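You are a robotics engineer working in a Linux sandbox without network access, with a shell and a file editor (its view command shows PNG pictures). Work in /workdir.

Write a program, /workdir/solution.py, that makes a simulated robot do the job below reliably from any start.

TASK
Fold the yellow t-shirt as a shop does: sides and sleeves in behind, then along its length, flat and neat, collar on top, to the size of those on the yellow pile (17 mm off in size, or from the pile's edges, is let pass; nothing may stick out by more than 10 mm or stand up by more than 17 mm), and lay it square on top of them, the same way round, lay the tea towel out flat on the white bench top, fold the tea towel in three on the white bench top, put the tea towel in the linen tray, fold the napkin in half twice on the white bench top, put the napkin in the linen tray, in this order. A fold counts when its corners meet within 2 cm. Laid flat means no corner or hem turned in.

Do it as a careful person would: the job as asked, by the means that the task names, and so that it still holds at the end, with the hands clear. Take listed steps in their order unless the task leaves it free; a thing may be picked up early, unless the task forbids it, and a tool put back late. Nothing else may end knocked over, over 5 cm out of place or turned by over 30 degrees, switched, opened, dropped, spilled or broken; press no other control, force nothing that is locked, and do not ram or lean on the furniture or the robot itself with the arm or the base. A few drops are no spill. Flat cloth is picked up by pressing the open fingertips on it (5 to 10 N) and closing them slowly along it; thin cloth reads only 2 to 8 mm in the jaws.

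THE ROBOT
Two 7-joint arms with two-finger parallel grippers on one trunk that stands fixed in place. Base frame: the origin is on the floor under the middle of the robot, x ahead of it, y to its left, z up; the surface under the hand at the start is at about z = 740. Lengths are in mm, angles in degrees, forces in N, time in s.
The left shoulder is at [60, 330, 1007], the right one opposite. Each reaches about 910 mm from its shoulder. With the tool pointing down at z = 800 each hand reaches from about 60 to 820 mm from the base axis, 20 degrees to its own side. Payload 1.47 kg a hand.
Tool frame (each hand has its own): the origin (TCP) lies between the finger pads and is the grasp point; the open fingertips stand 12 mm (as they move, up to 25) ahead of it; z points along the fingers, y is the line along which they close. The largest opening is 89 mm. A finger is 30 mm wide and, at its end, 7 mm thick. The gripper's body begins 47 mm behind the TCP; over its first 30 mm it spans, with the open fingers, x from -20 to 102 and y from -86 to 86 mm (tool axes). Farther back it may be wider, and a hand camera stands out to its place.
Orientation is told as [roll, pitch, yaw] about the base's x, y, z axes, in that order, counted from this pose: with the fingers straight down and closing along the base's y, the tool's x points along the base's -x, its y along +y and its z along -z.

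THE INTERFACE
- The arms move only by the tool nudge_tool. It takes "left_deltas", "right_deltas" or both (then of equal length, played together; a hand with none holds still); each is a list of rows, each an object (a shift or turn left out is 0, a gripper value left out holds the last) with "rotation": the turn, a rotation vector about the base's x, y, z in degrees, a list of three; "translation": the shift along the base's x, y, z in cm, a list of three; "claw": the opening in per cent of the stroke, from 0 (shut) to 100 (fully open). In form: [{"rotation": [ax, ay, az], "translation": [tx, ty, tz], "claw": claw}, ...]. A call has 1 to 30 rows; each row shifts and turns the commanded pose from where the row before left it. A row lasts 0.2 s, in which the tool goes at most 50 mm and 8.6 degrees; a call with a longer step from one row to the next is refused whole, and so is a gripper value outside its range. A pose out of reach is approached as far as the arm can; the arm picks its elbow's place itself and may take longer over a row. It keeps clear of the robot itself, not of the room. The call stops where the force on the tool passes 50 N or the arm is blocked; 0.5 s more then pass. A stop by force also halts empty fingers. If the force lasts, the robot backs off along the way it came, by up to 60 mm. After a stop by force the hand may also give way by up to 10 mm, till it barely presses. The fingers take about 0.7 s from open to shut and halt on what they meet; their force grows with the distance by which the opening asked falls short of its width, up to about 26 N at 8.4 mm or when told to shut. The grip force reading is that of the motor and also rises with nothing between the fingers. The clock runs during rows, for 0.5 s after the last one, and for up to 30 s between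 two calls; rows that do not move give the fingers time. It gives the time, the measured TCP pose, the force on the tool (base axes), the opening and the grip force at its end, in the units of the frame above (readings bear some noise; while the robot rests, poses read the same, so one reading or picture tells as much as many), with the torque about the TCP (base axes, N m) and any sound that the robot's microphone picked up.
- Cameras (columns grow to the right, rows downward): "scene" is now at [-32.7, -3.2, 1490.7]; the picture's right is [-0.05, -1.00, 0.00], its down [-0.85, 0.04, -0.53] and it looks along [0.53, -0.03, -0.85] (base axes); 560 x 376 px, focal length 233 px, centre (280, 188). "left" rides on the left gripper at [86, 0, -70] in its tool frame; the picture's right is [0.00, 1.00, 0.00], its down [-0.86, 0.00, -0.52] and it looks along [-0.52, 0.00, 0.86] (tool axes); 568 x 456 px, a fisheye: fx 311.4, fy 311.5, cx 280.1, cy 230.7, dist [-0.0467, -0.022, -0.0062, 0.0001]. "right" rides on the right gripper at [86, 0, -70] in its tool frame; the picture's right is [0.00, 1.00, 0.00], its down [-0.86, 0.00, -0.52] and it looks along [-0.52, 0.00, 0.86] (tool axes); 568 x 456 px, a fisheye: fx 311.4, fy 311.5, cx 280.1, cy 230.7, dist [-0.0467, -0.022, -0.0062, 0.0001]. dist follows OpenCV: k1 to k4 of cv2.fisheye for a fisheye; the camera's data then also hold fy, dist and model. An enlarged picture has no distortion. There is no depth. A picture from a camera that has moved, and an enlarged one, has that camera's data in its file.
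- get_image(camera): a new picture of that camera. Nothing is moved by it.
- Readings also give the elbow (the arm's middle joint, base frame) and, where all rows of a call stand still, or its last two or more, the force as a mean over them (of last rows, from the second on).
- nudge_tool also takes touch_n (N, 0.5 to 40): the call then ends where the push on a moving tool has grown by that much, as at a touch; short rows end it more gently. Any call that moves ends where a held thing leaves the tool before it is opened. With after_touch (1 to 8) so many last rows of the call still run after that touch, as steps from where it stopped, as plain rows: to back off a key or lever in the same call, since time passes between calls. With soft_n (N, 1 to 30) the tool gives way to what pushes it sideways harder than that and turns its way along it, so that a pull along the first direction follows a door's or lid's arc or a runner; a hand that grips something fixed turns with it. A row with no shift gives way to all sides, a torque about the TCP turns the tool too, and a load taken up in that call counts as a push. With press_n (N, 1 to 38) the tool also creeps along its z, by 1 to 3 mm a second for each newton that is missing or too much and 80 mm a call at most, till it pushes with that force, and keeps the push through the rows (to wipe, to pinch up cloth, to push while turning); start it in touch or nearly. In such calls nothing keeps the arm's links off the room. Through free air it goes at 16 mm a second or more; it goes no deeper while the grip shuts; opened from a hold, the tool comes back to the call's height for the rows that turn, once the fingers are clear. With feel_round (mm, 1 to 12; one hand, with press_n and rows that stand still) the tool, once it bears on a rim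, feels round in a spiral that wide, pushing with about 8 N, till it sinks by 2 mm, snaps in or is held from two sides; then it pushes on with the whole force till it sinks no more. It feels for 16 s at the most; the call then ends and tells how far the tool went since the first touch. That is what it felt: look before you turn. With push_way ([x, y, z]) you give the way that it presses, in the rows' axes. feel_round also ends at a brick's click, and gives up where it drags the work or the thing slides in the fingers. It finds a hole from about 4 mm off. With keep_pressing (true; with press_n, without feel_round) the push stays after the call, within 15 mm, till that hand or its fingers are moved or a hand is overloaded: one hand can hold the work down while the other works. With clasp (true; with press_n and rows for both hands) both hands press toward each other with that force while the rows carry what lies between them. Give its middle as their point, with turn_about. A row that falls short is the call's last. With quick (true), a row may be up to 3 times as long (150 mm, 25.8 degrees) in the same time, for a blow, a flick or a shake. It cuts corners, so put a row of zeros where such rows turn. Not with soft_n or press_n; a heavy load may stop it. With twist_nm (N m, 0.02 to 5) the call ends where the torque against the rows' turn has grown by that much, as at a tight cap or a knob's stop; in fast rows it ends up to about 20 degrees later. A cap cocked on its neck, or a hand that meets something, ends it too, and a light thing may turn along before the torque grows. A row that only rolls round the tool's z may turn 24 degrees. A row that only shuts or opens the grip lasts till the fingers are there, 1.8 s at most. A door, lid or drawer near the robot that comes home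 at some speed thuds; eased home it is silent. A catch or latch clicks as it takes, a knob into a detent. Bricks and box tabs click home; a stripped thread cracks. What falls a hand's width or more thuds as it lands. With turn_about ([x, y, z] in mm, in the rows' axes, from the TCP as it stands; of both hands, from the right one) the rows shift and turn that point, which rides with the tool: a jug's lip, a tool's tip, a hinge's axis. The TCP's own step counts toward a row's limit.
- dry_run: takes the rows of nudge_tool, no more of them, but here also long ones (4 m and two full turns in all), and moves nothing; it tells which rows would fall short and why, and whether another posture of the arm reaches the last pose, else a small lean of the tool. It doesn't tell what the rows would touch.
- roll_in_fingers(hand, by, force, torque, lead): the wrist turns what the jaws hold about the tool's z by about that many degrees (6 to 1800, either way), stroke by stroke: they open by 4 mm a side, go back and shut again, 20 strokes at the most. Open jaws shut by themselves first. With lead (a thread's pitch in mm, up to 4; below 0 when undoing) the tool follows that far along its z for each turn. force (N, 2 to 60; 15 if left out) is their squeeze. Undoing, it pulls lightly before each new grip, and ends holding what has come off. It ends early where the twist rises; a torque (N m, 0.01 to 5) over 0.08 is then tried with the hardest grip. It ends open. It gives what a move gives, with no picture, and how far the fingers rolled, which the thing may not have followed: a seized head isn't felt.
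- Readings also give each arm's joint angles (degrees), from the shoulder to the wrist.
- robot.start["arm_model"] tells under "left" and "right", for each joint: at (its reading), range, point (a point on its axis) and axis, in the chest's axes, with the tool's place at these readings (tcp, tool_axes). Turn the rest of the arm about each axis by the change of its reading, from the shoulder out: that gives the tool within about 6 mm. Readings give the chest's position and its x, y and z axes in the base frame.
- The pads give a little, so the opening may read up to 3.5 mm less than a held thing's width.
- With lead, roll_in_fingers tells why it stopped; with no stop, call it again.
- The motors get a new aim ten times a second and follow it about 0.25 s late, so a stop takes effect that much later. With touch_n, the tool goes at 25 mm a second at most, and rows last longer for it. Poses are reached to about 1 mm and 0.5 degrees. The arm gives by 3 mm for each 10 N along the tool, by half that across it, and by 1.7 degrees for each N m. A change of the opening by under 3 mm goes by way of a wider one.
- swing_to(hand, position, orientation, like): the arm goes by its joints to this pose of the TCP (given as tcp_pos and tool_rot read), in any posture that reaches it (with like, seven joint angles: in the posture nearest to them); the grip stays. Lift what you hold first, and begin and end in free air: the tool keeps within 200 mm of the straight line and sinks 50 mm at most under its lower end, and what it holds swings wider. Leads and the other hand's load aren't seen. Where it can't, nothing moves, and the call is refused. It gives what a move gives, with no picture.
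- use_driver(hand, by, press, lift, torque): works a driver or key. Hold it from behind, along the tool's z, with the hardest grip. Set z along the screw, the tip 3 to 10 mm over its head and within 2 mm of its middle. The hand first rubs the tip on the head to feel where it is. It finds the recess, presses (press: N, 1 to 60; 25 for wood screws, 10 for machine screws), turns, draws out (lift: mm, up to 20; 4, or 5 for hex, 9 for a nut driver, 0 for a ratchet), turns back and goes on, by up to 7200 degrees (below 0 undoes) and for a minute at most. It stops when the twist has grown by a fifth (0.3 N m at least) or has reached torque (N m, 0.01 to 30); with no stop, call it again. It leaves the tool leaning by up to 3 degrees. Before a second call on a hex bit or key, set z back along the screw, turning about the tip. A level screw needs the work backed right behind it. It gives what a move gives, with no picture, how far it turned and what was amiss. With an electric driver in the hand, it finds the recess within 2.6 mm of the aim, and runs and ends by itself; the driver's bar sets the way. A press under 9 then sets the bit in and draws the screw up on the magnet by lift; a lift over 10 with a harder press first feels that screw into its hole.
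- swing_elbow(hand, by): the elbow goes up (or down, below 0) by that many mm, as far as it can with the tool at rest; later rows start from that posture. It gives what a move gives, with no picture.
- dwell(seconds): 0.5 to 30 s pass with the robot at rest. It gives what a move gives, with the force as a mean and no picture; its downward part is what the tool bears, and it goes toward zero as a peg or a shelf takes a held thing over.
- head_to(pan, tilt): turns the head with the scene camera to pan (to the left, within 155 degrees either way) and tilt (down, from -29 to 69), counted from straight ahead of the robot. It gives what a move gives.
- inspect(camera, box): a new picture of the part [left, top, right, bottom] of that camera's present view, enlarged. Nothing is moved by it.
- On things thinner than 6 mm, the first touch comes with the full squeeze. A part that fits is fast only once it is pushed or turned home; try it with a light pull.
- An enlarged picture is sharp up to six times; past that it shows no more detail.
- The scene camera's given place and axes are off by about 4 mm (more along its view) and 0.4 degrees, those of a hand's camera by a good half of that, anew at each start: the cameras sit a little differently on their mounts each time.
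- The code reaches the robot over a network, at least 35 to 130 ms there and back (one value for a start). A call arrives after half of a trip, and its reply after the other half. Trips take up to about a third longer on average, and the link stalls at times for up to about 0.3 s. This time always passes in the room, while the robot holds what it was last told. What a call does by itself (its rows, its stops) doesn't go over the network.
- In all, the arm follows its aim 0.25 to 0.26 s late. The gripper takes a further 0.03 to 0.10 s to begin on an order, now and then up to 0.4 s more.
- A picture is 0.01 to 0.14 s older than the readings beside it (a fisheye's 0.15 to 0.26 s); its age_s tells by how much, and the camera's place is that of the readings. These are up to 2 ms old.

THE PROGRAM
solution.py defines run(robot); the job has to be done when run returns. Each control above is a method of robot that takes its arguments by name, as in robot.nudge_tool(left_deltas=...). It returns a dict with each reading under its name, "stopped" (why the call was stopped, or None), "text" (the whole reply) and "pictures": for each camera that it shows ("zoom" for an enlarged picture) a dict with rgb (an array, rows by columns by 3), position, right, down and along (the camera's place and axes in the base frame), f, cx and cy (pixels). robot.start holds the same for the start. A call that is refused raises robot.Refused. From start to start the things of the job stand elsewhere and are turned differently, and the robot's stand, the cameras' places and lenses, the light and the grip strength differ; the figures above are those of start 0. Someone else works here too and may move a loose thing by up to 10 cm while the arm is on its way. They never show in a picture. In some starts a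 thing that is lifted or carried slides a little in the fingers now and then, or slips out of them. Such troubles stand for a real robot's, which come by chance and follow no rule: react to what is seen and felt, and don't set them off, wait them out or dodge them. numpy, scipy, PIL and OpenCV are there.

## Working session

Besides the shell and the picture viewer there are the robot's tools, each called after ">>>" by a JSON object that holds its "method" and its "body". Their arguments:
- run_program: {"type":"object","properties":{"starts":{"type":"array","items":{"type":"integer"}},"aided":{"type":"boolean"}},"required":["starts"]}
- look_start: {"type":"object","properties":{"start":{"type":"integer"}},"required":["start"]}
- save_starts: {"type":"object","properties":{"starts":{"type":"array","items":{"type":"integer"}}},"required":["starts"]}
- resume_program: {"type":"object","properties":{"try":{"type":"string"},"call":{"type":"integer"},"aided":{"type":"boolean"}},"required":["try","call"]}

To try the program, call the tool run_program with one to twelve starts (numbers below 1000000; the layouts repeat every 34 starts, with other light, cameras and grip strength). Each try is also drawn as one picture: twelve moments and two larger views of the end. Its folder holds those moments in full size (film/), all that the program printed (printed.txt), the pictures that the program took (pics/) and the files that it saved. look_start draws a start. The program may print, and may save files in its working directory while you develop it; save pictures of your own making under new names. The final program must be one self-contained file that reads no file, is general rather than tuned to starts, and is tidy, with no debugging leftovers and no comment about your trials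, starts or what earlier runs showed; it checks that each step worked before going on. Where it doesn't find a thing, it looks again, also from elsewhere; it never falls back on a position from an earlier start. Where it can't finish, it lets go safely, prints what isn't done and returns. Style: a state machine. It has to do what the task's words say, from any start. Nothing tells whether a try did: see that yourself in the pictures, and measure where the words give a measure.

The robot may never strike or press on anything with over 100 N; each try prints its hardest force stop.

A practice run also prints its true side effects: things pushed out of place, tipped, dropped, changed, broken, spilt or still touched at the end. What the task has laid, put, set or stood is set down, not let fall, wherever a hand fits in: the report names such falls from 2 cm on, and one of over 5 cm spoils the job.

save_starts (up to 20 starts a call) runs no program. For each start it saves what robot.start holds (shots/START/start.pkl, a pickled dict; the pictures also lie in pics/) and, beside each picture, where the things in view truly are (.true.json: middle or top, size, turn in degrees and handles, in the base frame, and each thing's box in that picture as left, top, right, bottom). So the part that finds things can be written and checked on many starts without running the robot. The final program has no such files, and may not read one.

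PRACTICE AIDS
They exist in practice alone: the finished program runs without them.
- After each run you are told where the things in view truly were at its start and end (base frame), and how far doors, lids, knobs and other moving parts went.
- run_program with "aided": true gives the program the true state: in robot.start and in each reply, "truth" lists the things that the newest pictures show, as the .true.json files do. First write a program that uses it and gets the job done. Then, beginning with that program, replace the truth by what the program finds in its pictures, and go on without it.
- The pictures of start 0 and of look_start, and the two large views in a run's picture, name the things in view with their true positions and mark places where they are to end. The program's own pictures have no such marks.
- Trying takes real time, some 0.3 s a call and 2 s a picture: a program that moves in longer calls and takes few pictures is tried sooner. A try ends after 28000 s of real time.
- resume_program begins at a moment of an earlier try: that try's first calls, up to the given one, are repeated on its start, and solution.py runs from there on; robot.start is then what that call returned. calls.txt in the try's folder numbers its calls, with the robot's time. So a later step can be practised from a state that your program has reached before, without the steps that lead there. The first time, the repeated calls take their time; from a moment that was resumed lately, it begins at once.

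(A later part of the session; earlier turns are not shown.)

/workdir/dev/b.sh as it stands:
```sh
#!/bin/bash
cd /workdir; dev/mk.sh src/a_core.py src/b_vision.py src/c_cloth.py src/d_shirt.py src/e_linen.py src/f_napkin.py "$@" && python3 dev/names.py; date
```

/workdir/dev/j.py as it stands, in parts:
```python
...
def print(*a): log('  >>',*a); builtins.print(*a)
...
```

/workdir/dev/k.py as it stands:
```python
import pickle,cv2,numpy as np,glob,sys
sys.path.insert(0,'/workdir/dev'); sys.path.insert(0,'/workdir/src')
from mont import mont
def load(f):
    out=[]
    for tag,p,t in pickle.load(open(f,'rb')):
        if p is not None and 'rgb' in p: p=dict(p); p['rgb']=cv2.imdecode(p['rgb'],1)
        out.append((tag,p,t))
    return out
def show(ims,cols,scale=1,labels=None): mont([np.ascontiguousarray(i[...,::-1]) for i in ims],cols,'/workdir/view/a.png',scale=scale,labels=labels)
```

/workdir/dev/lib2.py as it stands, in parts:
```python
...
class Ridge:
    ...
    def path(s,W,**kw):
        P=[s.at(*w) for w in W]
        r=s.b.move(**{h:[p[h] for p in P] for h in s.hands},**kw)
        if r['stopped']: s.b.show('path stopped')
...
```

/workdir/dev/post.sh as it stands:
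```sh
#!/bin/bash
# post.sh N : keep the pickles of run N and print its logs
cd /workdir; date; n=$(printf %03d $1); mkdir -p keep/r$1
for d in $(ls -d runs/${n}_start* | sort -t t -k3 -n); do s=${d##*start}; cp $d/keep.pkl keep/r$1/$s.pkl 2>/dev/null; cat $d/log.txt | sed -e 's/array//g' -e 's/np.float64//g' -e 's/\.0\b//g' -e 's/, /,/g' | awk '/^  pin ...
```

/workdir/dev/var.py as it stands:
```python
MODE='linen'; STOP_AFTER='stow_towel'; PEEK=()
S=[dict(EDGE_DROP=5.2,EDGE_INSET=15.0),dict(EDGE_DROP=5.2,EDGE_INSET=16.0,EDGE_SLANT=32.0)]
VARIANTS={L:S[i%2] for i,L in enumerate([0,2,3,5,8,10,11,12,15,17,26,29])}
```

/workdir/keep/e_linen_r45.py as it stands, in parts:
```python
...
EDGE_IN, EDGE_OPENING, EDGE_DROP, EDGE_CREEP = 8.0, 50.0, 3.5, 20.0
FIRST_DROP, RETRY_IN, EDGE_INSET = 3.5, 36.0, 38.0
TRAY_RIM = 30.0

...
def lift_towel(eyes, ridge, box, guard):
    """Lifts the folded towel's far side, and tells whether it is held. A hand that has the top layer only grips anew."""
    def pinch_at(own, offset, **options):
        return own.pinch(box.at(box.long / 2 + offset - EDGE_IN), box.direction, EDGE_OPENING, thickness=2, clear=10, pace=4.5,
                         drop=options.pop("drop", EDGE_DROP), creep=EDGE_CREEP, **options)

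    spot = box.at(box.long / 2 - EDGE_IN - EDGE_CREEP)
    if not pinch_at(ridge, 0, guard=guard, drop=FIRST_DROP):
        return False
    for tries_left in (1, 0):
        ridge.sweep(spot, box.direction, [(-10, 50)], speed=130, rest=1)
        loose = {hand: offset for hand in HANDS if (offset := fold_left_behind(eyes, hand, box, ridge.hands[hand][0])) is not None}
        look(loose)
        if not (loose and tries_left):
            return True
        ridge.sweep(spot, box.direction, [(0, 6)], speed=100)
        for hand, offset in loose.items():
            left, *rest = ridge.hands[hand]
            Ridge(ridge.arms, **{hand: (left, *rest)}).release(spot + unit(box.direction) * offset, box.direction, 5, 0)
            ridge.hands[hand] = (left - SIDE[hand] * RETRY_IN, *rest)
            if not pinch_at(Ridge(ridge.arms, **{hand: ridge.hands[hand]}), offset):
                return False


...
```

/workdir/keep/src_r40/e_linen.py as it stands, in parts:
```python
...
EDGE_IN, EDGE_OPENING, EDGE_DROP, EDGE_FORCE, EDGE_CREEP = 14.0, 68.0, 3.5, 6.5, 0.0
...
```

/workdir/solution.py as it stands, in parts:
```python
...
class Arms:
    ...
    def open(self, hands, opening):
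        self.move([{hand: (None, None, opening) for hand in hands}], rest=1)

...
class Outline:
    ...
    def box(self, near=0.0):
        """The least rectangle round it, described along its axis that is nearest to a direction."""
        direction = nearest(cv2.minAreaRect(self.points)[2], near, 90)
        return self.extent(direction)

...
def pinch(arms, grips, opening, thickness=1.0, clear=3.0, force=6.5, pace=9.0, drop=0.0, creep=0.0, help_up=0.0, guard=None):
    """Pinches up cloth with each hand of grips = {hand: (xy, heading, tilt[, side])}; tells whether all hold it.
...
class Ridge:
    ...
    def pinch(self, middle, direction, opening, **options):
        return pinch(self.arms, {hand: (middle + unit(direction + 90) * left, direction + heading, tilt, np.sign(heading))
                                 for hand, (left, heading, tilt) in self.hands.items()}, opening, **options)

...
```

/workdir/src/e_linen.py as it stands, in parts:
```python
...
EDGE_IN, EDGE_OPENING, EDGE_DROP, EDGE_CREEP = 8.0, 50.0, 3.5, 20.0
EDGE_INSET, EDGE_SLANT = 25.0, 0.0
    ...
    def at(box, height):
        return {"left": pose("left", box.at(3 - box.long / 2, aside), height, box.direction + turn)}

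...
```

```bash
cd /workdir && cp keep/e_linen_r45.py src/e_linen.py && python3 - <<'E'
s=open('src/e_linen.py').read()
s=s.replace("FIRST_DROP, RETRY_IN, EDGE_INSET = 3.5, 36.0, 38.0\n","EDGE_INSET, EDGE_ANEW, EDGE_FORCE = 25.0, 35.0, 6.5\n")
s=s.replace('''    def pinch_at(own, offset, **options):
        return own.pinch(box.at(box.long / 2 + offset - EDGE_IN), box.direction, EDGE_OPENING, thickness=2, clear=10, pace=4.5,
                         drop=options.pop("drop", EDGE_DROP), creep=EDGE_CREEP, **options)
''','''    def pinch_at(own, offset, check=None):
        return own.pinch(box.at(box.long / 2 + offset - EDGE_IN), box.direction, EDGE_OPENING, thickness=2, clear=10,
                         force=EDGE_FORCE, pace=4.5, drop=EDGE_DROP, creep=EDGE_CREEP, guard=check)
''').replace("pinch_at(ridge, 0, guard=guard, drop=FIRST_DROP)","pinch_at(ridge, 0, guard)").replace("RETRY_IN","EDGE_ANEW")
open('src/e_linen.py','w').write(s)
open('dev/var.py','w').write('''MODE='linen'; STOP_AFTER='stow_towel'; PEEK=()
S=[dict(EDGE_DROP=4.6,EDGE_FORCE=17.0),dict(EDGE_DROP=3.8,EDGE_FORCE=11.0)]
VARIANTS={L:S[i%2] for i,L in enumerate([0,2,3,5,8,10,11,12,15,17,26,29])}
''')
E
dev/b.sh src/g_job.py dev/hook.py dev/j.py dev/var.py && python3 -c "import ast;ast.parse(open('solution.py').read())" && sed -n '/^def lift_towel/,$p' src/e_linen.py
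```

```text
built
def lift_towel(eyes, ridge, box, guard):
    """Lifts the folded towel's far side, and tells whether it is held. A hand that has the top layer only grips anew."""
    def pinch_at(own, offset, check=None):
        return own.pinch(box.at(box.long / 2 + offset - EDGE_IN), box.direction, EDGE_OPENING, thickness=2, clear=10,
                         force=EDGE_FORCE, pace=4.5, drop=EDGE_DROP, creep=EDGE_CREEP, guard=check)

    spot = box.at(box.long / 2 - EDGE_IN - EDGE_CREEP)
    if not pinch_at(ridge, 0, guard):
        return False
    for tries_left in (1, 0):
        ridge.sweep(spot, box.direction, [(-10, 50)], speed=130, rest=1)
        loose = {hand: offset for hand in HANDS if (offset := fold_left_behind(eyes, hand, box, ridge.hands[hand][0])) is not None}
        look(loose)
        if not (loose and tries_left):
            return True
        ridge.sweep(spot, box.direction, [(0, 6)], speed=100)
        for hand, offset in loose.items():
            left, *rest = ridge.hands[hand]
            Ridge(ridge.arms, **{hand: (left, *rest)}).release(spot + unit(box.direction) * offset, box.direction, 5, 0)
            ridge.hands[hand] = (left - SIDE[hand] * EDGE_ANEW, *rest)
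            if not pinch_at(Ridge(ridge.arms, **{hand: ridge.hands[hand]}), offset):
                return False


def carry_towel(eyes, box, tray, guard):
    """Takes the folded towel by its far fold, which holds all layers, and lays it in the tray."""
    spot, hang = box.at(box.long / 2 - EDGE_IN - EDGE_CREEP), box.long - EDGE_IN - EDGE_OPENING / 2
    grip = box.wide / 2 - EDGE_INSET
    ridge = Ridge(eyes.arms, left=(grip, 90, 0), right=(-grip, -90, 0))
    if lift_towel(eyes, ridge, box, guard):
        end = tray.at(hang + 4 - box.long / 2)
        ridge.sweep(spot, box.direction, [(-40, hang + 45)], speed=130)
        ridge.lay(end, tray.direction, hang, 11, 0, floor=10, drag=20, speed=100)
        ridge.release(end, tray.direction, 10, 0)
    else:
        ridge.abandon(spot, box.direction, 5)
    withdraw(eyes.arms)


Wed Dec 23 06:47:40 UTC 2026
```

>>> {"method": "run_program", "body": {"starts": [0,2,3,5,8,10,11,12,15,17,26,29], "aided": true}}

```text
start 0: the program ran to its end; ended at 260 s after 136 calls; force stops 0; side effects: ew tray was pushed out of place; picture: runs/047_start0/film.png
truly, at the start (base frame, mm): yellow t-shirt middle [456.0, 120.0, 742.0], its own corners (two of the hem, then the upper outer ends) [[225.0, 287.0, 742.0], [225.0, -46.0, 742.0], [571.0, -132.0, 743.0], [571.0, 372.0, 743.0]], the middle of its top edge [659.0, 120.0, 742.0], 100% lying open; tea towel middle [357.0, 483.0, 758.0], its own corners [[300.0, 550.0, 741.0], [388.0, 618.0, 752.0], [407.0, 367.0, 741.0], [280.0, 355.0, 741.0]], 28% lying open; white bench top top [565.0, 120.0, 740.0], turned 90.0 degrees; tray top [602.0, 702.0, 745.0], turned -95.0 degrees; napkin middle [387.0, -344.0, 740.0], its own corners [[219.0,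 -254.0, 740.0], [298.0, -513.0, 740.0], [555.0, -432.0, 740.0], [478.0, -177.0, 740.0]], 100% lying open; linen tray middle [602.0, 702.0, 755.0], turned -95.0 degrees; folded yellow t-shirt middle [632.0, -317.0, 771.0], turned -88.0 degrees; folded yellow t-shirt middle [637.0, -310.0, 750.0], turned -91.0 degrees
truly, at the end (base frame, mm): yellow t-shirt middle [848.0, -615.0, 768.0], its own corners (two of the hem, then the upper outer ends) [[765.0, -579.0, 742.0], [769.0, -652.0, 742.0], [831.0, -608.0, 741.0], [840.0, -527.0, 741.0]], the middle of its top edge [944.0, -687.0, 745.0], 22% lying open; tea towel middle [680.0, 83.0, 748.0], its own corners [[597.0, -65.0, 750.0], [602.0, 232.0, 746.0], [757.0, 231.0, 746.0], [770.0, -49.0, 746.0]], 38% lying open; white bench top top [565.0, 120.0, 740.0], turned 90.0 degrees; tray top [673.0, 86.0, 745.0], turned -90.0 degrees; napkin middle [387.0, -344.0, 740.0], its own corners [[219.0, -254.0, 740.0], [298.0, -513.0, 740.0], [555.0, -432.0, 740.0], [478.0, -177.0, 740.0]], 100% lying open; folded yellow t-shirt middle [632.0, -317.0, 771.0], turned -88.0 degrees; folded yellow t-shirt middle [637.0, -310.0, 750.0], turned -91.0 degrees
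Not done: draw the napkin near; fold the napkin in half; fold the napkin in half again; put the napkin in the tray; put the tray back.

start 2: the program ran to its end; ended at 255 s after 135 calls; force stops 0; side effects: ew tray was pushed out of place; picture: runs/047_start2/film.png
truly, at the start (base frame, mm): yellow t-shirt middle [456.0, 70.0, 742.0], its own corners (two of the hem, then the upper outer ends) [[224.0, 237.0, 742.0], [225.0, -96.0, 742.0], [571.0, -182.0, 743.0], [571.0, 323.0, 743.0]], the middle of its top edge [659.0, 70.0, 742.0], 100% lying open; tea towel middle [357.0, 433.0, 758.0], its own corners [[300.0, 500.0, 741.0], [387.0, 568.0, 752.0], [407.0, 317.0, 741.0], [280.0, 305.0, 741.0]], 28% lying open; white bench top top [565.0, 70.0, 740.0], turned 90.0 degrees; tray top [704.0, 574.0, 745.0], turned -97.0 degrees; napkin middle [363.0, -372.0, 740.0], its own corners [[196.0, -280.0, 740.0], [271.0, -539.0, 740.0], [530.0, -464.0, 740.0], [455.0, -205.0, 740.0]], 100% lying open; linen tray middle [704.0, 574.0, 755.0], turned -97.0 degrees; folded yellow t-shirt middle [754.0, -271.0, 771.0], turned -101.0 degrees; folded yellow t-shirt middle [761.0, -266.0, 750.0], turned -104.0 degrees
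truly, at the end (base frame, mm): yellow t-shirt middle [844.0, -628.0, 773.0], its own corners (two of the hem, then the upper outer ends) [[763.0, -569.0, 742.0], [762.0, -616.0, 741.0], [804.0, -654.0, 747.0], [839.0, -551.0, 741.0]], the middle of its top edge [895.0, -584.0, 775.0], 17% lying open; tea towel middle [681.0, 65.0, 747.0], its own corners [[597.0, -72.0, 749.0], [618.0, 221.0, 746.0], [766.0, 200.0, 747.0], [744.0, -83.0, 759.0]], 35% lying open; white bench top top [565.0, 70.0, 740.0], turned 90.0 degrees; tray top [672.0, 52.0, 745.0], turned -90.0 degrees; napkin middle [363.0, -372.0, 740.0], its own corners [[196.0, -280.0, 740.0], [271.0, -539.0, 740.0], [530.0, -464.0, 740.0], [455.0, -205.0, 740.0]], 100% lying open; folded yellow t-shirt middle [754.0, -271.0, 771.0], turned -101.0 degrees
Not done: draw the napkin near; fold the napkin in half; fold the napkin in half again; put the napkin in the tray; put the tray back.

start 3: the program ran to its end; ended at 259 s after 135 calls; force stops 0; side effects: ew tray was pushed out of place; picture: runs/047_start3/film.png
truly, at the start (base frame, mm): yellow t-shirt middle [456.0, 20.0, 742.0], its own corners (two of the hem, then the upper outer ends) [[224.0, 187.0, 742.0], [225.0, -146.0, 742.0], [571.0, -232.0, 743.0], [571.0, 273.0, 743.0]], the middle of its top edge [659.0, 20.0, 742.0], 100% lying open; tea towel middle [357.0, 383.0, 758.0], its own corners [[300.0, 450.0, 741.0], [387.0, 518.0, 752.0], [407.0, 267.0, 741.0], [280.0, 255.0, 741.0]], 28% lying open; white bench top top [565.0, 20.0, 740.0], turned 90.0 degrees; tray top [746.0, 478.0, 745.0], turned 84.0 degrees; napkin middle [367.0, -411.0, 740.0], its own corners [[239.0, -269.0, 740.0], [226.0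, -539.0, 740.0], [495.0, -552.0, 740.0], [509.0, -283.0, 740.0]], 100% lying open; folded yellow t-shirt middle [645.0, -354.0, 771.0], turned -90.0 degrees; folded yellow t-shirt middle [651.0, -348.0, 750.0], turned -93.0 degrees
truly, at the end (base frame, mm): yellow t-shirt middle [837.0, -627.0, 771.0], its own corners (two of the hem, then the upper outer ends) [[774.0, -593.0, 742.0], [780.0, -636.0, 741.0], [819.0, -643.0, 741.0], [821.0, -532.0, 741.0]], the middle of its top edge [879.0, -689.0, 750.0], 17% lying open; tea towel middle [675.0, 63.0, 748.0], its own corners [[594.0, -80.0, 752.0], [604.0, 216.0, 749.0], [755.0, 200.0, 746.0], [751.0, -76.0, 748.0]], 35% lying open; white bench top top [565.0, 20.0, 740.0], turned 90.0 degrees; tray top [674.0, 61.0, 745.0], turned 91.0 degrees; napkin middle [367.0, -411.0, 740.0], its own corners [[239.0, -269.0, 740.0], [226.0, -539.0, 740.0], [495.0, -552.0, 740.0], [509.0, -283.0, 740.0]], 100% lying open; folded yellow t-shirt middle [645.0, -354.0, 771.0], turned -90.0 degrees; folded yellow t-shirt middle [651.0, -348.0, 750.0], turned -93.0 degrees
Not done: draw the napkin near; fold the napkin in half; fold the napkin in half again; put the napkin in the tray; put the tray back.

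start 5: the program ran to its end; ended at 275 s after 135 calls; force stops 0; side effects: ew tray was pushed out of place; picture: runs/047_start5/film.png
truly, at the start (base frame, mm): yellow t-shirt middle [456.0, 20.0, 742.0], its own corners (two of the hem, then the upper outer ends) [[224.0, 187.0, 742.0], [225.0, -146.0, 742.0], [571.0, -232.0, 743.0], [571.0, 273.0, 743.0]], the middle of its top edge [659.0, 20.0, 742.0], 100% lying open; tea towel middle [357.0, 383.0, 758.0], its own corners [[300.0, 450.0, 741.0], [387.0, 518.0, 752.0], [407.0, 267.0, 741.0], [280.0, 255.0, 741.0]], 28% lying open; white bench top top [565.0, 20.0, 740.0], turned 90.0 degrees; tray top [640.0, 499.0, 745.0], turned 96.0 degrees; napkin middle [375.0, -413.0, 740.0], its own corners [[243.0, -275.0, 740.0], [238.0, -545.0, 740.0], [508.0, -550.0, 740.0], [513.0, -280.0, 740.0]], 100% lying open; linen tray middle [640.0, 499.0, 755.0], turned 96.0 degrees; folded yellow t-shirt middle [794.0, -233.0, 771.0], turned -95.0 degrees
truly, at the end (base frame, mm): yellow t-shirt middle [843.0, -635.0, 768.0], its own corners (two of the hem, then the upper outer ends) [[769.0, -586.0, 742.0], [762.0, -653.0, 742.0], [816.0, -627.0, 741.0], [826.0, -536.0, 741.0]], the middle of its top edge [891.0, -713.0, 742.0], 21% lying open; tea towel middle [661.0, 60.0, 747.0], its own corners [[580.0, -85.0, 747.0], [598.0, 212.0, 746.0], [740.0, 201.0, 747.0], [723.0, -85.0, 751.0]], 34% lying open; white bench top top [565.0, 20.0, 740.0], turned 90.0 degrees; tray top [671.0, 64.0, 745.0], turned 90.0 degrees; napkin middle [375.0, -413.0, 740.0], its own corners [[243.0, -275.0, 740.0], [238.0, -545.0, 740.0], [508.0, -550.0, 740.0], [513.0, -280.0, 740.0]], 100% lying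 open
Not done: draw the napkin near; fold the napkin in half; fold the napkin in half again; put the napkin in the tray; put the tray back.

start 8: the program ran to its end; ended at 272 s after 145 calls; force stops 0; side effects: ew tray was pushed out of place; picture: runs/047_start8/film.png
truly, at the start (base frame, mm): yellow t-shirt middle [456.0, 20.0, 742.0], its own corners (two of the hem, then the upper outer ends) [[225.0, 187.0, 742.0], [225.0, -146.0, 742.0], [571.0, -232.0, 743.0], [571.0, 272.0, 743.0]], the middle of its top edge [659.0, 20.0, 742.0], 100% lying open; tea towel middle [357.0, 383.0, 758.0], its own corners [[300.0, 450.0, 741.0], [388.0, 518.0, 752.0], [407.0, 267.0, 741.0], [280.0, 255.0, 741.0]], 28% lying open; white bench top top [565.0, 20.0, 740.0], turned 90.0 degrees; tray top [697.0, 553.0, 745.0], turned 104.0 degrees; napkin middle [368.0, -408.0, 740.0], its own corners [[250.0, -258.0, 740.0], [218.0, -526.0, 740.0], [486.0, -558.0, 740.0], [518.0, -290.0, 740.0]], 100% lying open; folded yellow t-shirt middle [650.0, -355.0, 771.0], turned -87.0 degrees; folded yellow t-shirt middle [656.0, -348.0, 750.0], turned -89.0 degrees
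truly, at the end (base frame, mm): yellow t-shirt middle [836.0, -637.0, 770.0], its own corners (two of the hem, then the upper outer ends) [[761.0, -601.0, 741.0], [747.0, -649.0, 741.0], [830.0, -653.0, 741.0], [824.0, -553.0, 741.0]], the middle of its top edge [863.0, -585.0, 769.0], 21% lying open; tea towel middle [675.0, 64.0, 748.0], its own corners [[575.0, -69.0, 755.0], [605.0, 224.0, 746.0], [747.0, 204.0, 748.0], [756.0, -75.0, 748.0]], 39% lying open; white bench top top [565.0, 20.0, 740.0], turned 90.0 degrees; tray top [672.0, 63.0, 745.0], turned 91.0 degrees; napkin middle [368.0, -408.0, 740.0], its own corners [[250.0, -258.0, 740.0], [218.0, -526.0, 740.0], [486.0, -558.0, 740.0], [518.0, -290.0, 740.0]], 100% lying open; folded yellow t-shirt middle [650.0, -355.0, 771.0], turned -87.0 degrees; folded yellow t-shirt middle [656.0, -348.0, 750.0], turned -89.0 degrees
Not done: draw the napkin near; fold the napkin in half; fold the napkin in half again; put the napkin in the tray; put the tray back.
Not neat: the tea towel's folds have shifted.

start 10: the program ran to its end; ended at 259 s after 136 calls; force stops 0; side effects: ew tray was pushed out of place; picture: runs/047_start10/film.png
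truly, at the start (base frame, mm): yellow t-shirt middle [456.0, 70.0, 742.0], its own corners (two of the hem, then the upper outer ends) [[224.0, 237.0, 742.0], [225.0, -96.0, 742.0], [571.0, -182.0, 743.0], [571.0, 323.0, 743.0]], the middle of its top edge [659.0, 70.0, 742.0], 100% lying open; tea towel middle [357.0, 433.0, 758.0], its own corners [[300.0, 500.0, 741.0], [387.0, 568.0, 752.0], [407.0, 317.0, 741.0], [280.0, 305.0, 741.0]], 28% lying open; white bench top top [565.0, 70.0, 740.0], turned 90.0 degrees; tray top [679.0, 525.0, 745.0], turned -21.0 degrees; napkin middle [334.0, -362.0, 740.0], its own corners [[187.0, -241.0, 740.0], [213.0, -509.0, 740.0], [482.0, -483.0, 740.0], [455.0, -214.0, 740.0]], 100% lying open; linen tray middle [679.0, 525.0, 755.0], turned -21.0 degrees
truly, at the end (base frame, mm): yellow t-shirt middle [844.0, -633.0, 769.0], its own corners (two of the hem, then the upper outer ends) [[769.0, -577.0, 742.0], [775.0, -630.0, 741.0], [807.0, -635.0, 741.0], [818.0, -525.0, 741.0]], the middle of its top edge [901.0, -707.0, 742.0], 20% lying open; tea towel middle [670.0, 54.0, 748.0], its own corners [[585.0, -89.0, 749.0], [602.0, 207.0, 746.0], [747.0, 195.0, 747.0], [734.0, -82.0, 752.0]], 35% lying open; white bench top top [565.0, 70.0, 740.0], turned 90.0 degrees; tray top [669.0, 59.0, 745.0], turned -90.0 degrees; napkin middle [334.0, -362.0, 740.0], its own corners [[187.0, -241.0, 740.0], [213.0, -509.0, 740.0], [482.0, -483.0, 740.0], [455.0, -214.0, 740.0]], 100% lying open; folded yellow t-shirt middle [709.0, -313.0, 771.0], turned -80.0 degrees; folded yellow t-shirt middle [713.0, -306.0, 750.0], turned -82.0 degrees
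Not done: draw the napkin near; fold the napkin in half; fold the napkin in half again; put the napkin in the tray; put the tray back.

start 11: the program ran to its end; ended at 272 s after 146 calls; force stops 0; side effects: ew tray was pushed out of place; picture: runs/047_start11/film.png
truly, at the start (base frame, mm): yellow t-shirt middle [456.0, -30.0, 742.0], its own corners (two of the hem, then the upper outer ends) [[225.0, 137.0, 742.0], [225.0, -196.0, 742.0], [571.0, -282.0, 743.0], [571.0, 222.0, 743.0]], the middle of its top edge [659.0, -30.0, 742.0], 100% lying open; tea towel middle [357.0, 333.0, 758.0], its own corners [[300.0, 400.0, 741.0], [388.0, 468.0, 752.0], [407.0, 217.0, 741.0], [280.0, 205.0, 741.0]], 28% lying open; white bench top top [565.0, -30.0, 740.0], turned 90.0 degrees; tray top [565.0, 643.0, 745.0], turned -8.0 degrees; napkin middle [386.0, -473.0, 740.0], its own corners [[256.0, -333.0, 740.0], [246.0, -603.0, 740.0], [516.0, -613.0, 740.0], [526.0, -343.0, 740.0]], 100% lying open
truly, at the end (base frame, mm): yellow t-shirt middle [844.0, -635.0, 767.0], its own corners (two of the hem, then the upper outer ends) [[765.0, -587.0, 742.0], [766.0, -638.0, 741.0], [819.0, -639.0, 741.0], [829.0, -534.0, 741.0]], the middle of its top edge [882.0, -715.0, 742.0], 20% lying open; tea towel middle [672.0, 55.0, 748.0], its own corners [[586.0, -89.0, 750.0], [609.0, 203.0, 746.0], [755.0, 199.0, 753.0], [740.0, -72.0, 746.0]], 34% lying open; white bench top top [565.0, -30.0, 740.0], turned 90.0 degrees; tray top [673.0, 64.0, 745.0], turned -90.0 degrees; napkin middle [386.0, -473.0, 740.0], its own corners [[256.0, -333.0, 740.0], [246.0, -603.0, 740.0], [516.0, -613.0, 740.0], [526.0, -343.0, 740.0]],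 100% lying open; folded yellow t-shirt middle [692.0, -431.0, 771.0], turned -92.0 degrees; folded yellow t-shirt middle [698.0, -425.0, 750.0], turned -95.0 degrees
Not done: draw the napkin near; fold the napkin in half; fold the napkin in half again; put the napkin in the tray; put the tray back.

start 12: the program ran to its end; ended at 217 s after 121 calls; force stops 0; side effects: none; picture: runs/047_start12/film.png
truly, at the start (base frame, mm): yellow t-shirt middle [456.0, 70.0, 742.0], its own corners (two of the hem, then the upper outer ends) [[224.0, 237.0, 742.0], [225.0, -96.0, 742.0], [571.0, -182.0, 743.0], [571.0, 323.0, 743.0]], the middle of its top edge [659.0, 70.0, 742.0], 100% lying open; tea towel middle [357.0, 433.0, 758.0], its own corners [[300.0, 500.0, 741.0], [387.0, 568.0, 752.0], [407.0, 317.0, 741.0], [280.0, 305.0, 741.0]], 28% lying open; white bench top top [565.0, 70.0, 740.0], turned 90.0 degrees; tray top [727.0, 635.0, 745.0], turned -5.0 degrees; napkin middle [365.0, -383.0, 740.0], its own corners [[220.0, -259.0, 740.0], [241.0, -528.0, 740.0], [510.0, -507.0, 740.0], [489.0, -238.0, 740.0]], 100% lying open; folded yellow t-shirt middle [730.0, -322.0, 771.0], turned -56.0 degrees; linen tray middle [727.0, 635.0, 755.0], turned -5.0 degrees; folded yellow t-shirt middle [731.0, -314.0, 750.0], turned -59.0 degrees
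truly, at the end (base frame, mm): yellow t-shirt middle [848.0, -630.0, 768.0], its own corners (two of the hem, then the upper outer ends) [[757.0, -598.0, 741.0], [759.0, -661.0, 742.0], [815.0, -625.0, 741.0], [811.0, -540.0, 744.0]], the middle of its top edge [911.0, -698.0, 742.0], 20% lying open; tea towel middle [383.0, 48.0, 746.0], its own corners [[539.0, 140.0, 741.0], [315.0, 297.0, 748.0], [537.0, -50.0, 741.0], [322.0, -129.0, 773.0]], 56% lying open; white bench top top [565.0, 70.0, 740.0], turned 90.0 degrees; tray top [727.0, 635.0, 745.0], turned -5.0 degrees; napkin middle [365.0, -383.0, 740.0], its own corners [[220.0, -259.0, 740.0], [241.0, -528.0, 740.0], [510.0, -507.0, 740.0], [489.0, -238.0, 740.0]], 100% lying open; linen tray middle [727.0, 635.0, 755.0], turned -5.0 degrees; folded yellow t-shirt middle [730.0, -322.0, 771.0], turned -56.0 degrees; folded yellow t-shirt middle [731.0, -314.0, 750.0], turned -59.0 degrees
Trying to lay the tea towel out flat: the tea towel's second corner was not caught.
Trying to lay the tea towel out flat: the tea towel's second corner was not caught.
Trying to lay the tea towel out flat: the tea towel's second corner was not caught.
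Not done: lay the tea towel out flat; fold the tea towel in three; draw the tray near; put the tea towel in the tray; draw the napkin near; fold the napkin in half; fold the napkin in half again; put the napkin in the tray.

start 15: the program ran to its end; ended at 265 s after 146 calls; force stops 0; side effects: ew tray was pushed out of place; picture: runs/047_start15/film.png
truly, at the start (base frame, mm): yellow t-shirt middle [456.0, 20.0, 742.0], its own corners (two of the hem, then the upper outer ends) [[225.0, 187.0, 742.0], [225.0, -146.0, 742.0], [571.0, -232.0, 743.0], [571.0, 272.0, 743.0]], the middle of its top edge [659.0, 20.0, 742.0], 100% lying open; tea towel middle [357.0, 383.0, 758.0], its own corners [[300.0, 450.0, 741.0], [388.0, 518.0, 752.0], [407.0, 267.0, 741.0], [280.0, 255.0, 741.0]], 28% lying open; white bench top top [565.0, 20.0, 740.0], turned 90.0 degrees; tray top [649.0, 594.0, 745.0], turned -178.0 degrees; napkin middle [399.0, -421.0, 740.0], its own corners [[250.0, -301.0, 740.0], [279.0, -570.0, 740.0], [548.0, -541.0, 740.0], [519.0, -272.0, 740.0]], 100% lying open; linen tray middle [649.0, 594.0, 755.0], turned -178.0 degrees
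truly, at the end (base frame, mm): yellow t-shirt middle [838.0, -626.0, 771.0], its own corners (two of the hem, then the upper outer ends) [[763.0, -565.0, 742.0], [761.0, -611.0, 741.0], [807.0, -659.0, 746.0], [836.0, -546.0, 741.0]], the middle of its top edge [876.0, -584.0, 767.0], 17% lying open; tea towel middle [670.0, 61.0, 748.0], its own corners [[611.0, -93.0, 746.0], [572.0, 195.0, 758.0], [752.0, 199.0, 746.0], [740.0, -79.0, 746.0]], 37% lying open; white bench top top [565.0, 20.0, 740.0], turned 90.0 degrees; tray top [670.0, 56.0, 745.0], turned 90.0 degrees; napkin middle [399.0, -421.0, 740.0], its own corners [[250.0, -301.0, 740.0], [279.0, -570.0, 740.0], [548.0, -541.0, 740.0], [519.0, -272.0, 740.0]], 100% lying open; folded yellow t-shirt middle [772.0, -306.0, 771.0], turned -62.0 degrees
Not done: draw the napkin near; fold the napkin in half; fold the napkin in half again; put the napkin in the tray; put the tray back.

start 17: the program ran to its end; ended at 252 s after 136 calls; force stops 0; side effects: ew tray was pushed out of place; picture: runs/047_start17/film.png
truly, at the start (base frame, mm): yellow t-shirt middle [456.0, 20.0, 742.0], its own corners (two of the hem, then the upper outer ends) [[225.0, 187.0, 742.0], [225.0, -146.0, 742.0], [571.0, -232.0, 743.0], [571.0, 272.0, 743.0]], the middle of its top edge [659.0, 20.0, 742.0], 100% lying open; tea towel middle [357.0, 383.0, 758.0], its own corners [[300.0, 450.0, 741.0], [388.0, 518.0, 752.0], [407.0, 267.0, 741.0], [280.0, 255.0, 741.0]], 28% lying open; white bench top top [565.0, 20.0, 740.0], turned 90.0 degrees; tray top [673.0, 612.0, 745.0], turned -136.0 degrees; napkin middle [384.0, -412.0, 740.0], its own corners [[242.0, -284.0, 740.0], [256.0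, -554.0, 740.0], [526.0, -540.0, 740.0], [512.0, -270.0, 740.0]], 100% lying open; linen tray middle [673.0, 612.0, 755.0], turned -136.0 degrees
truly, at the end (base frame, mm): yellow t-shirt middle [845.0, -629.0, 771.0], its own corners (two of the hem, then the upper outer ends) [[751.0, -589.0, 742.0], [754.0, -652.0, 741.0], [824.0, -627.0, 741.0], [831.0, -563.0, 741.0]], the middle of its top edge [906.0, -698.0, 742.0], 19% lying open; tea towel middle [668.0, 63.0, 748.0], its own corners [[600.0, -92.0, 746.0], [584.0, 204.0, 751.0], [741.0, 203.0, 761.0], [739.0, -73.0, 749.0]], 35% lying open; white bench top top [565.0, 20.0, 740.0], turned 90.0 degrees; tray top [671.0, 65.0, 745.0], turned -89.0 degrees; napkin middle [384.0, -412.0, 740.0], its own corners [[242.0, -284.0, 740.0], [256.0, -554.0, 740.0], [526.0, -540.0, 740.0], [512.0, -270.0, 740.0]], 100% lying open; folded yellow t-shirt middle [755.0, -325.0, 771.0], turned -59.0 degrees; folded yellow t-shirt middle [756.0, -316.0, 750.0], turned -61.0 degrees
Not done: draw the napkin near; fold the napkin in half; fold the napkin in half again; put the napkin in the tray; put the tray back.

start 26: the program ran to its end; ended at 253 s after 136 calls; force stops 0; side effects: ew tray was pushed out of place; picture: runs/047_start26/film.png
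truly, at the start (base frame, mm): yellow t-shirt middle [506.0, 20.0, 742.0], its own corners (two of the hem, then the upper outer ends) [[274.0, 187.0, 742.0], [275.0, -146.0, 742.0], [621.0, -232.0, 743.0], [621.0, 273.0, 743.0]], the middle of its top edge [709.0, 20.0, 742.0], 100% lying open; tea towel middle [407.0, 383.0, 758.0], its own corners [[350.0, 450.0, 741.0], [437.0, 518.0, 752.0], [457.0, 267.0, 741.0], [330.0, 255.0, 741.0]], 28% lying open; white bench top top [615.0, 20.0, 740.0], turned 90.0 degrees; tray top [775.0, 597.0, 745.0], turned -149.0 degrees; napkin middle [414.0, -415.0, 740.0], its own corners [[288.0, -271.0, 740.0], [271.0, -541.0, 740.0], [540.0, -558.0, 740.0], [558.0, -289.0, 740.0]], 100% lying open
truly, at the end (base frame, mm): yellow t-shirt middle [840.0, -628.0, 770.0], its own corners (two of the hem, then the upper outer ends) [[753.0, -583.0, 742.0], [762.0, -641.0, 742.0], [814.0, -634.0, 741.0], [836.0, -534.0, 741.0]], the middle of its top edge [878.0, -693.0, 744.0], 20% lying open; tea towel middle [670.0, 72.0, 748.0], its own corners [[581.0, -70.0, 750.0], [609.0, 227.0, 746.0], [747.0, 214.0, 747.0], [754.0, -68.0, 746.0]], 39% lying open; white bench top top [615.0, 20.0, 740.0], turned 90.0 degrees; tray top [668.0, 65.0, 745.0], turned -90.0 degrees; napkin middle [414.0, -415.0, 740.0], its own corners [[288.0, -271.0, 740.0], [271.0, -541.0, 740.0], [540.0, -558.0, 740.0], [558.0, -289.0, 740.0]], 100% lying open; folded yellow t-shirt middle [696.0, -411.0, 771.0], turned -75.0 degrees; folded yellow t-shirt middle [700.0, -404.0, 750.0], turned -78.0 degrees
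Not done: draw the napkin near; fold the napkin in half; fold the napkin in half again; put the napkin in the tray; put the tray back.

start 29: the program ran to its end; ended at 277 s after 146 calls; force stops 0; side effects: ew tray was pushed out of place; picture: runs/047_start29/film.png
truly, at the start (base frame, mm): yellow t-shirt middle [456.0, 70.0, 742.0], its own corners (two of the hem, then the upper outer ends) [[225.0, 237.0, 742.0], [225.0, -96.0, 742.0], [571.0, -182.0, 743.0], [571.0, 322.0, 743.0]], the middle of its top edge [659.0, 70.0, 742.0], 100% lying open; tea towel middle [357.0, 433.0, 758.0], its own corners [[300.0, 500.0, 741.0], [388.0, 568.0, 752.0], [407.0, 317.0, 741.0], [280.0, 305.0, 741.0]], 28% lying open; white bench top top [565.0, 70.0, 740.0], turned 90.0 degrees; tray top [774.0, 616.0, 745.0], turned -75.0 degrees; napkin middle [385.0, -369.0, 740.0], its own corners [[231.0, -256.0, 740.0], [272.0, -523.0, 740.0], [539.0, -482.0, 740.0], [498.0, -215.0, 740.0]], 100% lying open; folded yellow t-shirt middle [653.0, -318.0, 771.0], turned -84.0 degrees; folded yellow t-shirt middle [658.0, -311.0, 750.0], turned -87.0 degrees; linen tray middle [774.0, 616.0, 755.0], turned -75.0 degrees
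truly, at the end (base frame, mm): yellow t-shirt middle [842.0, -623.0, 773.0], its own corners (two of the hem, then the upper outer ends) [[766.0, -574.0, 742.0], [775.0, -642.0, 742.0], [817.0, -631.0, 741.0], [832.0, -544.0, 741.0]], the middle of its top edge [903.0, -705.0, 742.0], 19% lying open; tea towel middle [685.0, 60.0, 750.0], its own corners [[616.0, -94.0, 747.0], [579.0, 199.0, 747.0], [759.0, 202.0, 748.0], [758.0, -84.0, 747.0]], 38% lying open; white bench top top [565.0, 70.0, 740.0], turned 90.0 degrees; tray top [670.0, 62.0, 745.0], turned -90.0 degrees; napkin middle [385.0, -369.0, 740.0], its own corners [[231.0, -256.0, 740.0], [272.0, -523.0, 740.0], [539.0, -482.0, 740.0], [498.0, -215.0, 740.0]], 100% lying open; folded yellow t-shirt middle [653.0, -318.0, 771.0], turned -84.0 degrees; folded yellow t-shirt middle [658.0, -311.0, 750.0], turned -87.0 degrees
Not done: draw the napkin near; fold the napkin in half; fold the napkin in half again; put the napkin in the tray; put the tray back.
```

```bash
cd /workdir && dev/post.sh 47 > view/r47.txt; grep -E "^L |loose|stow_t|fetch_tray|STOP" view/r47.txt | sed -e 's/p(r[0-9. ]*) p(r[0-9. ]*) p(l.*//' -e 's/fetch_tray.*deg [0-9x]*//' | cut -c1-150; cat runs/047_start12/log.txt | cut -c1-200; head -12 runs/045_start11/log.txt | cut -c1-200; cat dev/w.py
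```

```text
L 0 edge_drop=4.6 edge_force=17 
   p(l7.6 r3.7)
    loose {}
  stow_t [258/965] (673,86) 0.2deg 210x349 [[-76,-151],[-70,146],[85,145],[97,-135]] top 26
L 2 edge_drop=3.8 edge_force=11 
   p(l8.8 r3)
    loose {}
  stow_t [253/958] (679,58) -0.2deg 208x345 [[-81,-130],[-61,163],[87,142],[66,-141]] top 20
L 3 edge_drop=4.6 edge_force=17 
   p(l9.4 r2.7)
    loose {}
  stow_t [257/995] (676,61) 0.9deg 210x350 [[-84,-139],[-70,156],[81,138],[73,-138]] top 26
L 5 edge_drop=3.8 edge_force=11 
   p(l5.7 r3)
    loose {}
  stow_t [273/1018] (670,59) -0.1deg 209x350 [[-90,-144],[-72,153],[70,142],[53,-144]] top 19
L 8 edge_drop=4.6 edge_force=17 
   p(l10 r6)
    loose {'right': (-1.0680660895048106)} p(r5.7 )
    loose {'right': (-21.7534194432657)}
  stow_t [271/1039] (670,64) 0.7deg 206x343 [[-97,-131],[-63,161],[79,139],[84,-140]] top 25
L 10 edge_drop=3.8 edge_force=11 
   p(l8.3 r3)
    loose {}
  stow_t [256/959] (670,59) 0.3deg 211x351 [[-86,-148],[-68,148],[77,135],[63,-141]] top 24
L 11 edge_drop=4.6 edge_force=17 
   p(l2.1 r3.2)
    loose {'left': (-1.7803096210479907)} p(l8.3 )
    loose {}
  stow_t [269/1053] (677,65) 0.0deg 210x349 [[-91,-154],[-68,138],[78,134],[63,-137]] top 26
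L 12 edge_drop=3.8 edge_force=11 
L 15 edge_drop=4.6 edge_force=17 
   p(l7.2 r2.4)
    loose {'right': (-1.2644193558091672)} p(r7.3 )
    loose {}
  stow_t [263/1047] (669,57) 0.1deg 209x348 [[-58,-150],[-96,138],[84,141],[71,-137]] top 26
L 17 edge_drop=3.8 edge_force=11 
   p(l4.5 r4.4)
    loose {}
  stow_t [250/956] (671,66) 0.9deg 209x348 [[-73,-156],[-85,140],[72,136],[66,-140]] top 28
L 26 edge_drop=4.6 edge_force=17 
   p(l6.8 r3.4)
    loose {}
  stow_t [252/989] (667,67) 0.2deg 209x348 [[-87,-137],[-58,160],[80,146],[86,-136]] top 25
L 29 edge_drop=3.8 edge_force=11 
   p(l14.1 r12.5)
    loose {'right': (-1.1343347452071981)} p(r4.8 )
    loose {}
  stow_t [275/1073] (672,62) 0.4deg 210x350 [[-56,-156],[-92,137],[88,139],[86,-147]] top 26
L 12 edge_drop=3.8 edge_force=11.0
  pinch [53/257] r4.7
  pinch [82/545] r3.1
  pinch [94/584] l2.7
  >> Trying to lay the tea towel out flat: the tea towel's second corner was not caught.
  spread_t [117/680] 29 0.6
  pinch [131/708] r2.3
  pinch [143/746] l1.6
  >> Trying to lay the tea towel out flat: the tea towel's second corner was not caught.
  spread_t [164/835] 34 0.6
  pinch [178/864] r3.5
  pinch [194/918] l6.2
  >> Trying to lay the tea towel out flat: the tea towel's second corner was not caught.
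  spread_t [215/1000] 33 0.6
  >> Not done: lay the tea towel out flat; fold the tea towel in three; draw the tray near; put the tea towel in the tray; draw the napkin near; fold the napkin in half; fold the napkin in half again;
L 11 first_drop=5.6 retry_in=36.0
  pinch [44/142] r3.7
  pinch [74/389] r3.5
  pinch [90/446] l5.5
  >> Trying to lay the tea towel out flat: the tea towel's second corner was not caught.
  spread_t [112/515] 30 0.6
  pinch [126/541] r2.1
  pinch [142/589] l1.4
  pinch [175/693] l4.2
  spread_t [193/735] (594,36) 1.8deg 423x291 0.9 19
    hem (595.9,36.0) 2.65deg 423x291 moved 1.6 0.9
  pinch [221/786] l2.5 r2.8
import sys; sys.path.insert(0,'/workdir/dev')
from k import *
# usage: w.py dir cols scale tags [starts]
d,cols,scale,tags=sys.argv[1],int(sys.argv[2]),float(sys.argv[3]),sys.argv[4].split(',')
import os,re
fs=sorted(glob.glob(f'/workdir/keep/{d}/*.pkl'),key=lambda f:int(os.path.basename(f)[:-4]))
if len(sys.argv)>5: fs=[f'/workdir/keep/{d}/{s}.pkl' for s in sys.argv[5:]]
ims=[];labs=[]
for f in fs:
    K=load(f)
    for t in tags:
        m=[(tag,p) for tag,p,_ in K if p is not None and re.fullmatch(t,tag)]
        if m:
            im=m[-1][1]['rgb']; h,w=im.shape[:2]; s=min(480/w,400/h); im=cv2.resize(im,None,fx=s,fy=s,interpolation=cv2.INTER_AREA)
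            c=np.zeros((400,480,3),np.uint8); c[:im.shape[0],:im.shape[1]]=im[:400,:480]
        else: c=np.zeros((400,480,3),np.uint8)
        ims.append(c); labs.append(os.path.basename(f)[:-4]+' '+(m[-1][0] if m else t))
show(ims,cols,scale,labs)
```

```bash
cd /workdir && python3 - <<'E'
import sys; sys.path.insert(0,'/workdir/dev')
from k import *
ims=[];labs=[]
for f in ('keep/r47/12.pkl','keep/r45/11.pkl'):
    K=load(f)
    for tag,p,tr in K:
        if p is not None and tag.startswith('spread') and tag.endswith(':s'):
            t=[t for t in tr if t['name']=='tea towel']
            print(f,tag,t and np.round(np.array(t[0]['own_corners'])).astype(int).tolist())
            im=p['rgb'][60:330,110:450]; ims.append(np.ascontiguousarray(im)); labs.append(f[5:]+tag)
print(len(ims))
show(ims[:16],4,1.2,labs[:16])
E
sed -n '/def scan/,/^    def [a-z]*(/p' src/b_vision.py; sed -n '/def extreme/,/^    def /p' src/b_vision.py
```

```text
keep/r47/12.pkl spread_towel:s [[300, 500, 741], [387, 568, 752], [407, 317, 741], [280, 305, 741]]
keep/r47/12.pkl spread_towel:s [[300, 500, 741], [387, 568, 752], [407, 317, 741], [280, 305, 741]]
keep/r47/12.pkl spread_towel:s [[300, 500, 741], [387, 568, 752], [407, 317, 741], [280, 305, 741]]
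keep/r47/12.pkl spread_towel:s [[586, 148, 741], [362, 330, 746], [527, 17, 741], [343, -152, 746]]
keep/r47/12.pkl spread_towel:s [[586, 148, 741], [362, 330, 746], [528, 17, 741], [333, -170, 758]]
keep/r47/12.pkl spread_towel:s [[543, 113, 741], [300, 284, 744], [533, -67, 741], [315, -162, 771]]
keep/r47/12.pkl spread_towel:s [[543, 113, 741], [300, 284, 744], [532, -68, 741], [303, -166, 774]]
keep/r47/12.pkl spread_towel:s [[539, 140, 741], [316, 297, 748], [538, -46, 741], [340, -119, 774]]
keep/r45/11.pkl spread_towel:s [[300, 400, 741], [388, 468, 752], [407, 217, 741], [280, 205, 741]]
keep/r45/11.pkl spread_towel:s [[300, 400, 741], [388, 468, 752], [407, 217, 741], [280, 205, 741]]
keep/r45/11.pkl spread_towel:s [[300, 400, 741], [388, 468, 752], [407, 217, 741], [280, 205, 741]]
keep/r45/11.pkl spread_towel:s [[581, 140, 741], [356, 327, 741], [526, 16, 741], [341, -157, 745]]
keep/r45/11.pkl spread_towel:s [[581, 140, 741], [356, 327, 741], [527, 16, 741], [334, -175, 763]]
keep/r45/11.pkl spread_towel:s [[549, 120, 741], [307, 249, 741], [533, -51, 741], [313, -157, 774]]
keep/r45/11.pkl spread_towel:s [[390, -112, 750], [374, 178, 741], [790, 185, 741], [803, -91, 748]]
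15
    def scan(self, colour, height=0.0, near=None):
        """The scene camera's outline of the largest thing of that colour, or of the one nearest to a place."""
        scene = self.take()
        rough = choose(scene.outlines(colour, height), near)
        if rough is None:
            return None
        picture = self.enlarge(scene, rough.extent(0).grown(25).corners(), height)
        if self.front is not None:
            picture.hide(Box((self.front - 98, rough.middle[1]), 0, 200, 800))
        return choose(picture.outlines(colour, height), rough.middle)

    def find(self, name, colour, height=0.0, near=None):
    def extreme(self, direction):
        """Its farthest point that way."""
        return self.points[np.argmax(self.points @ unit(direction))].astype(float)

    def box(self, near=0.0):
```

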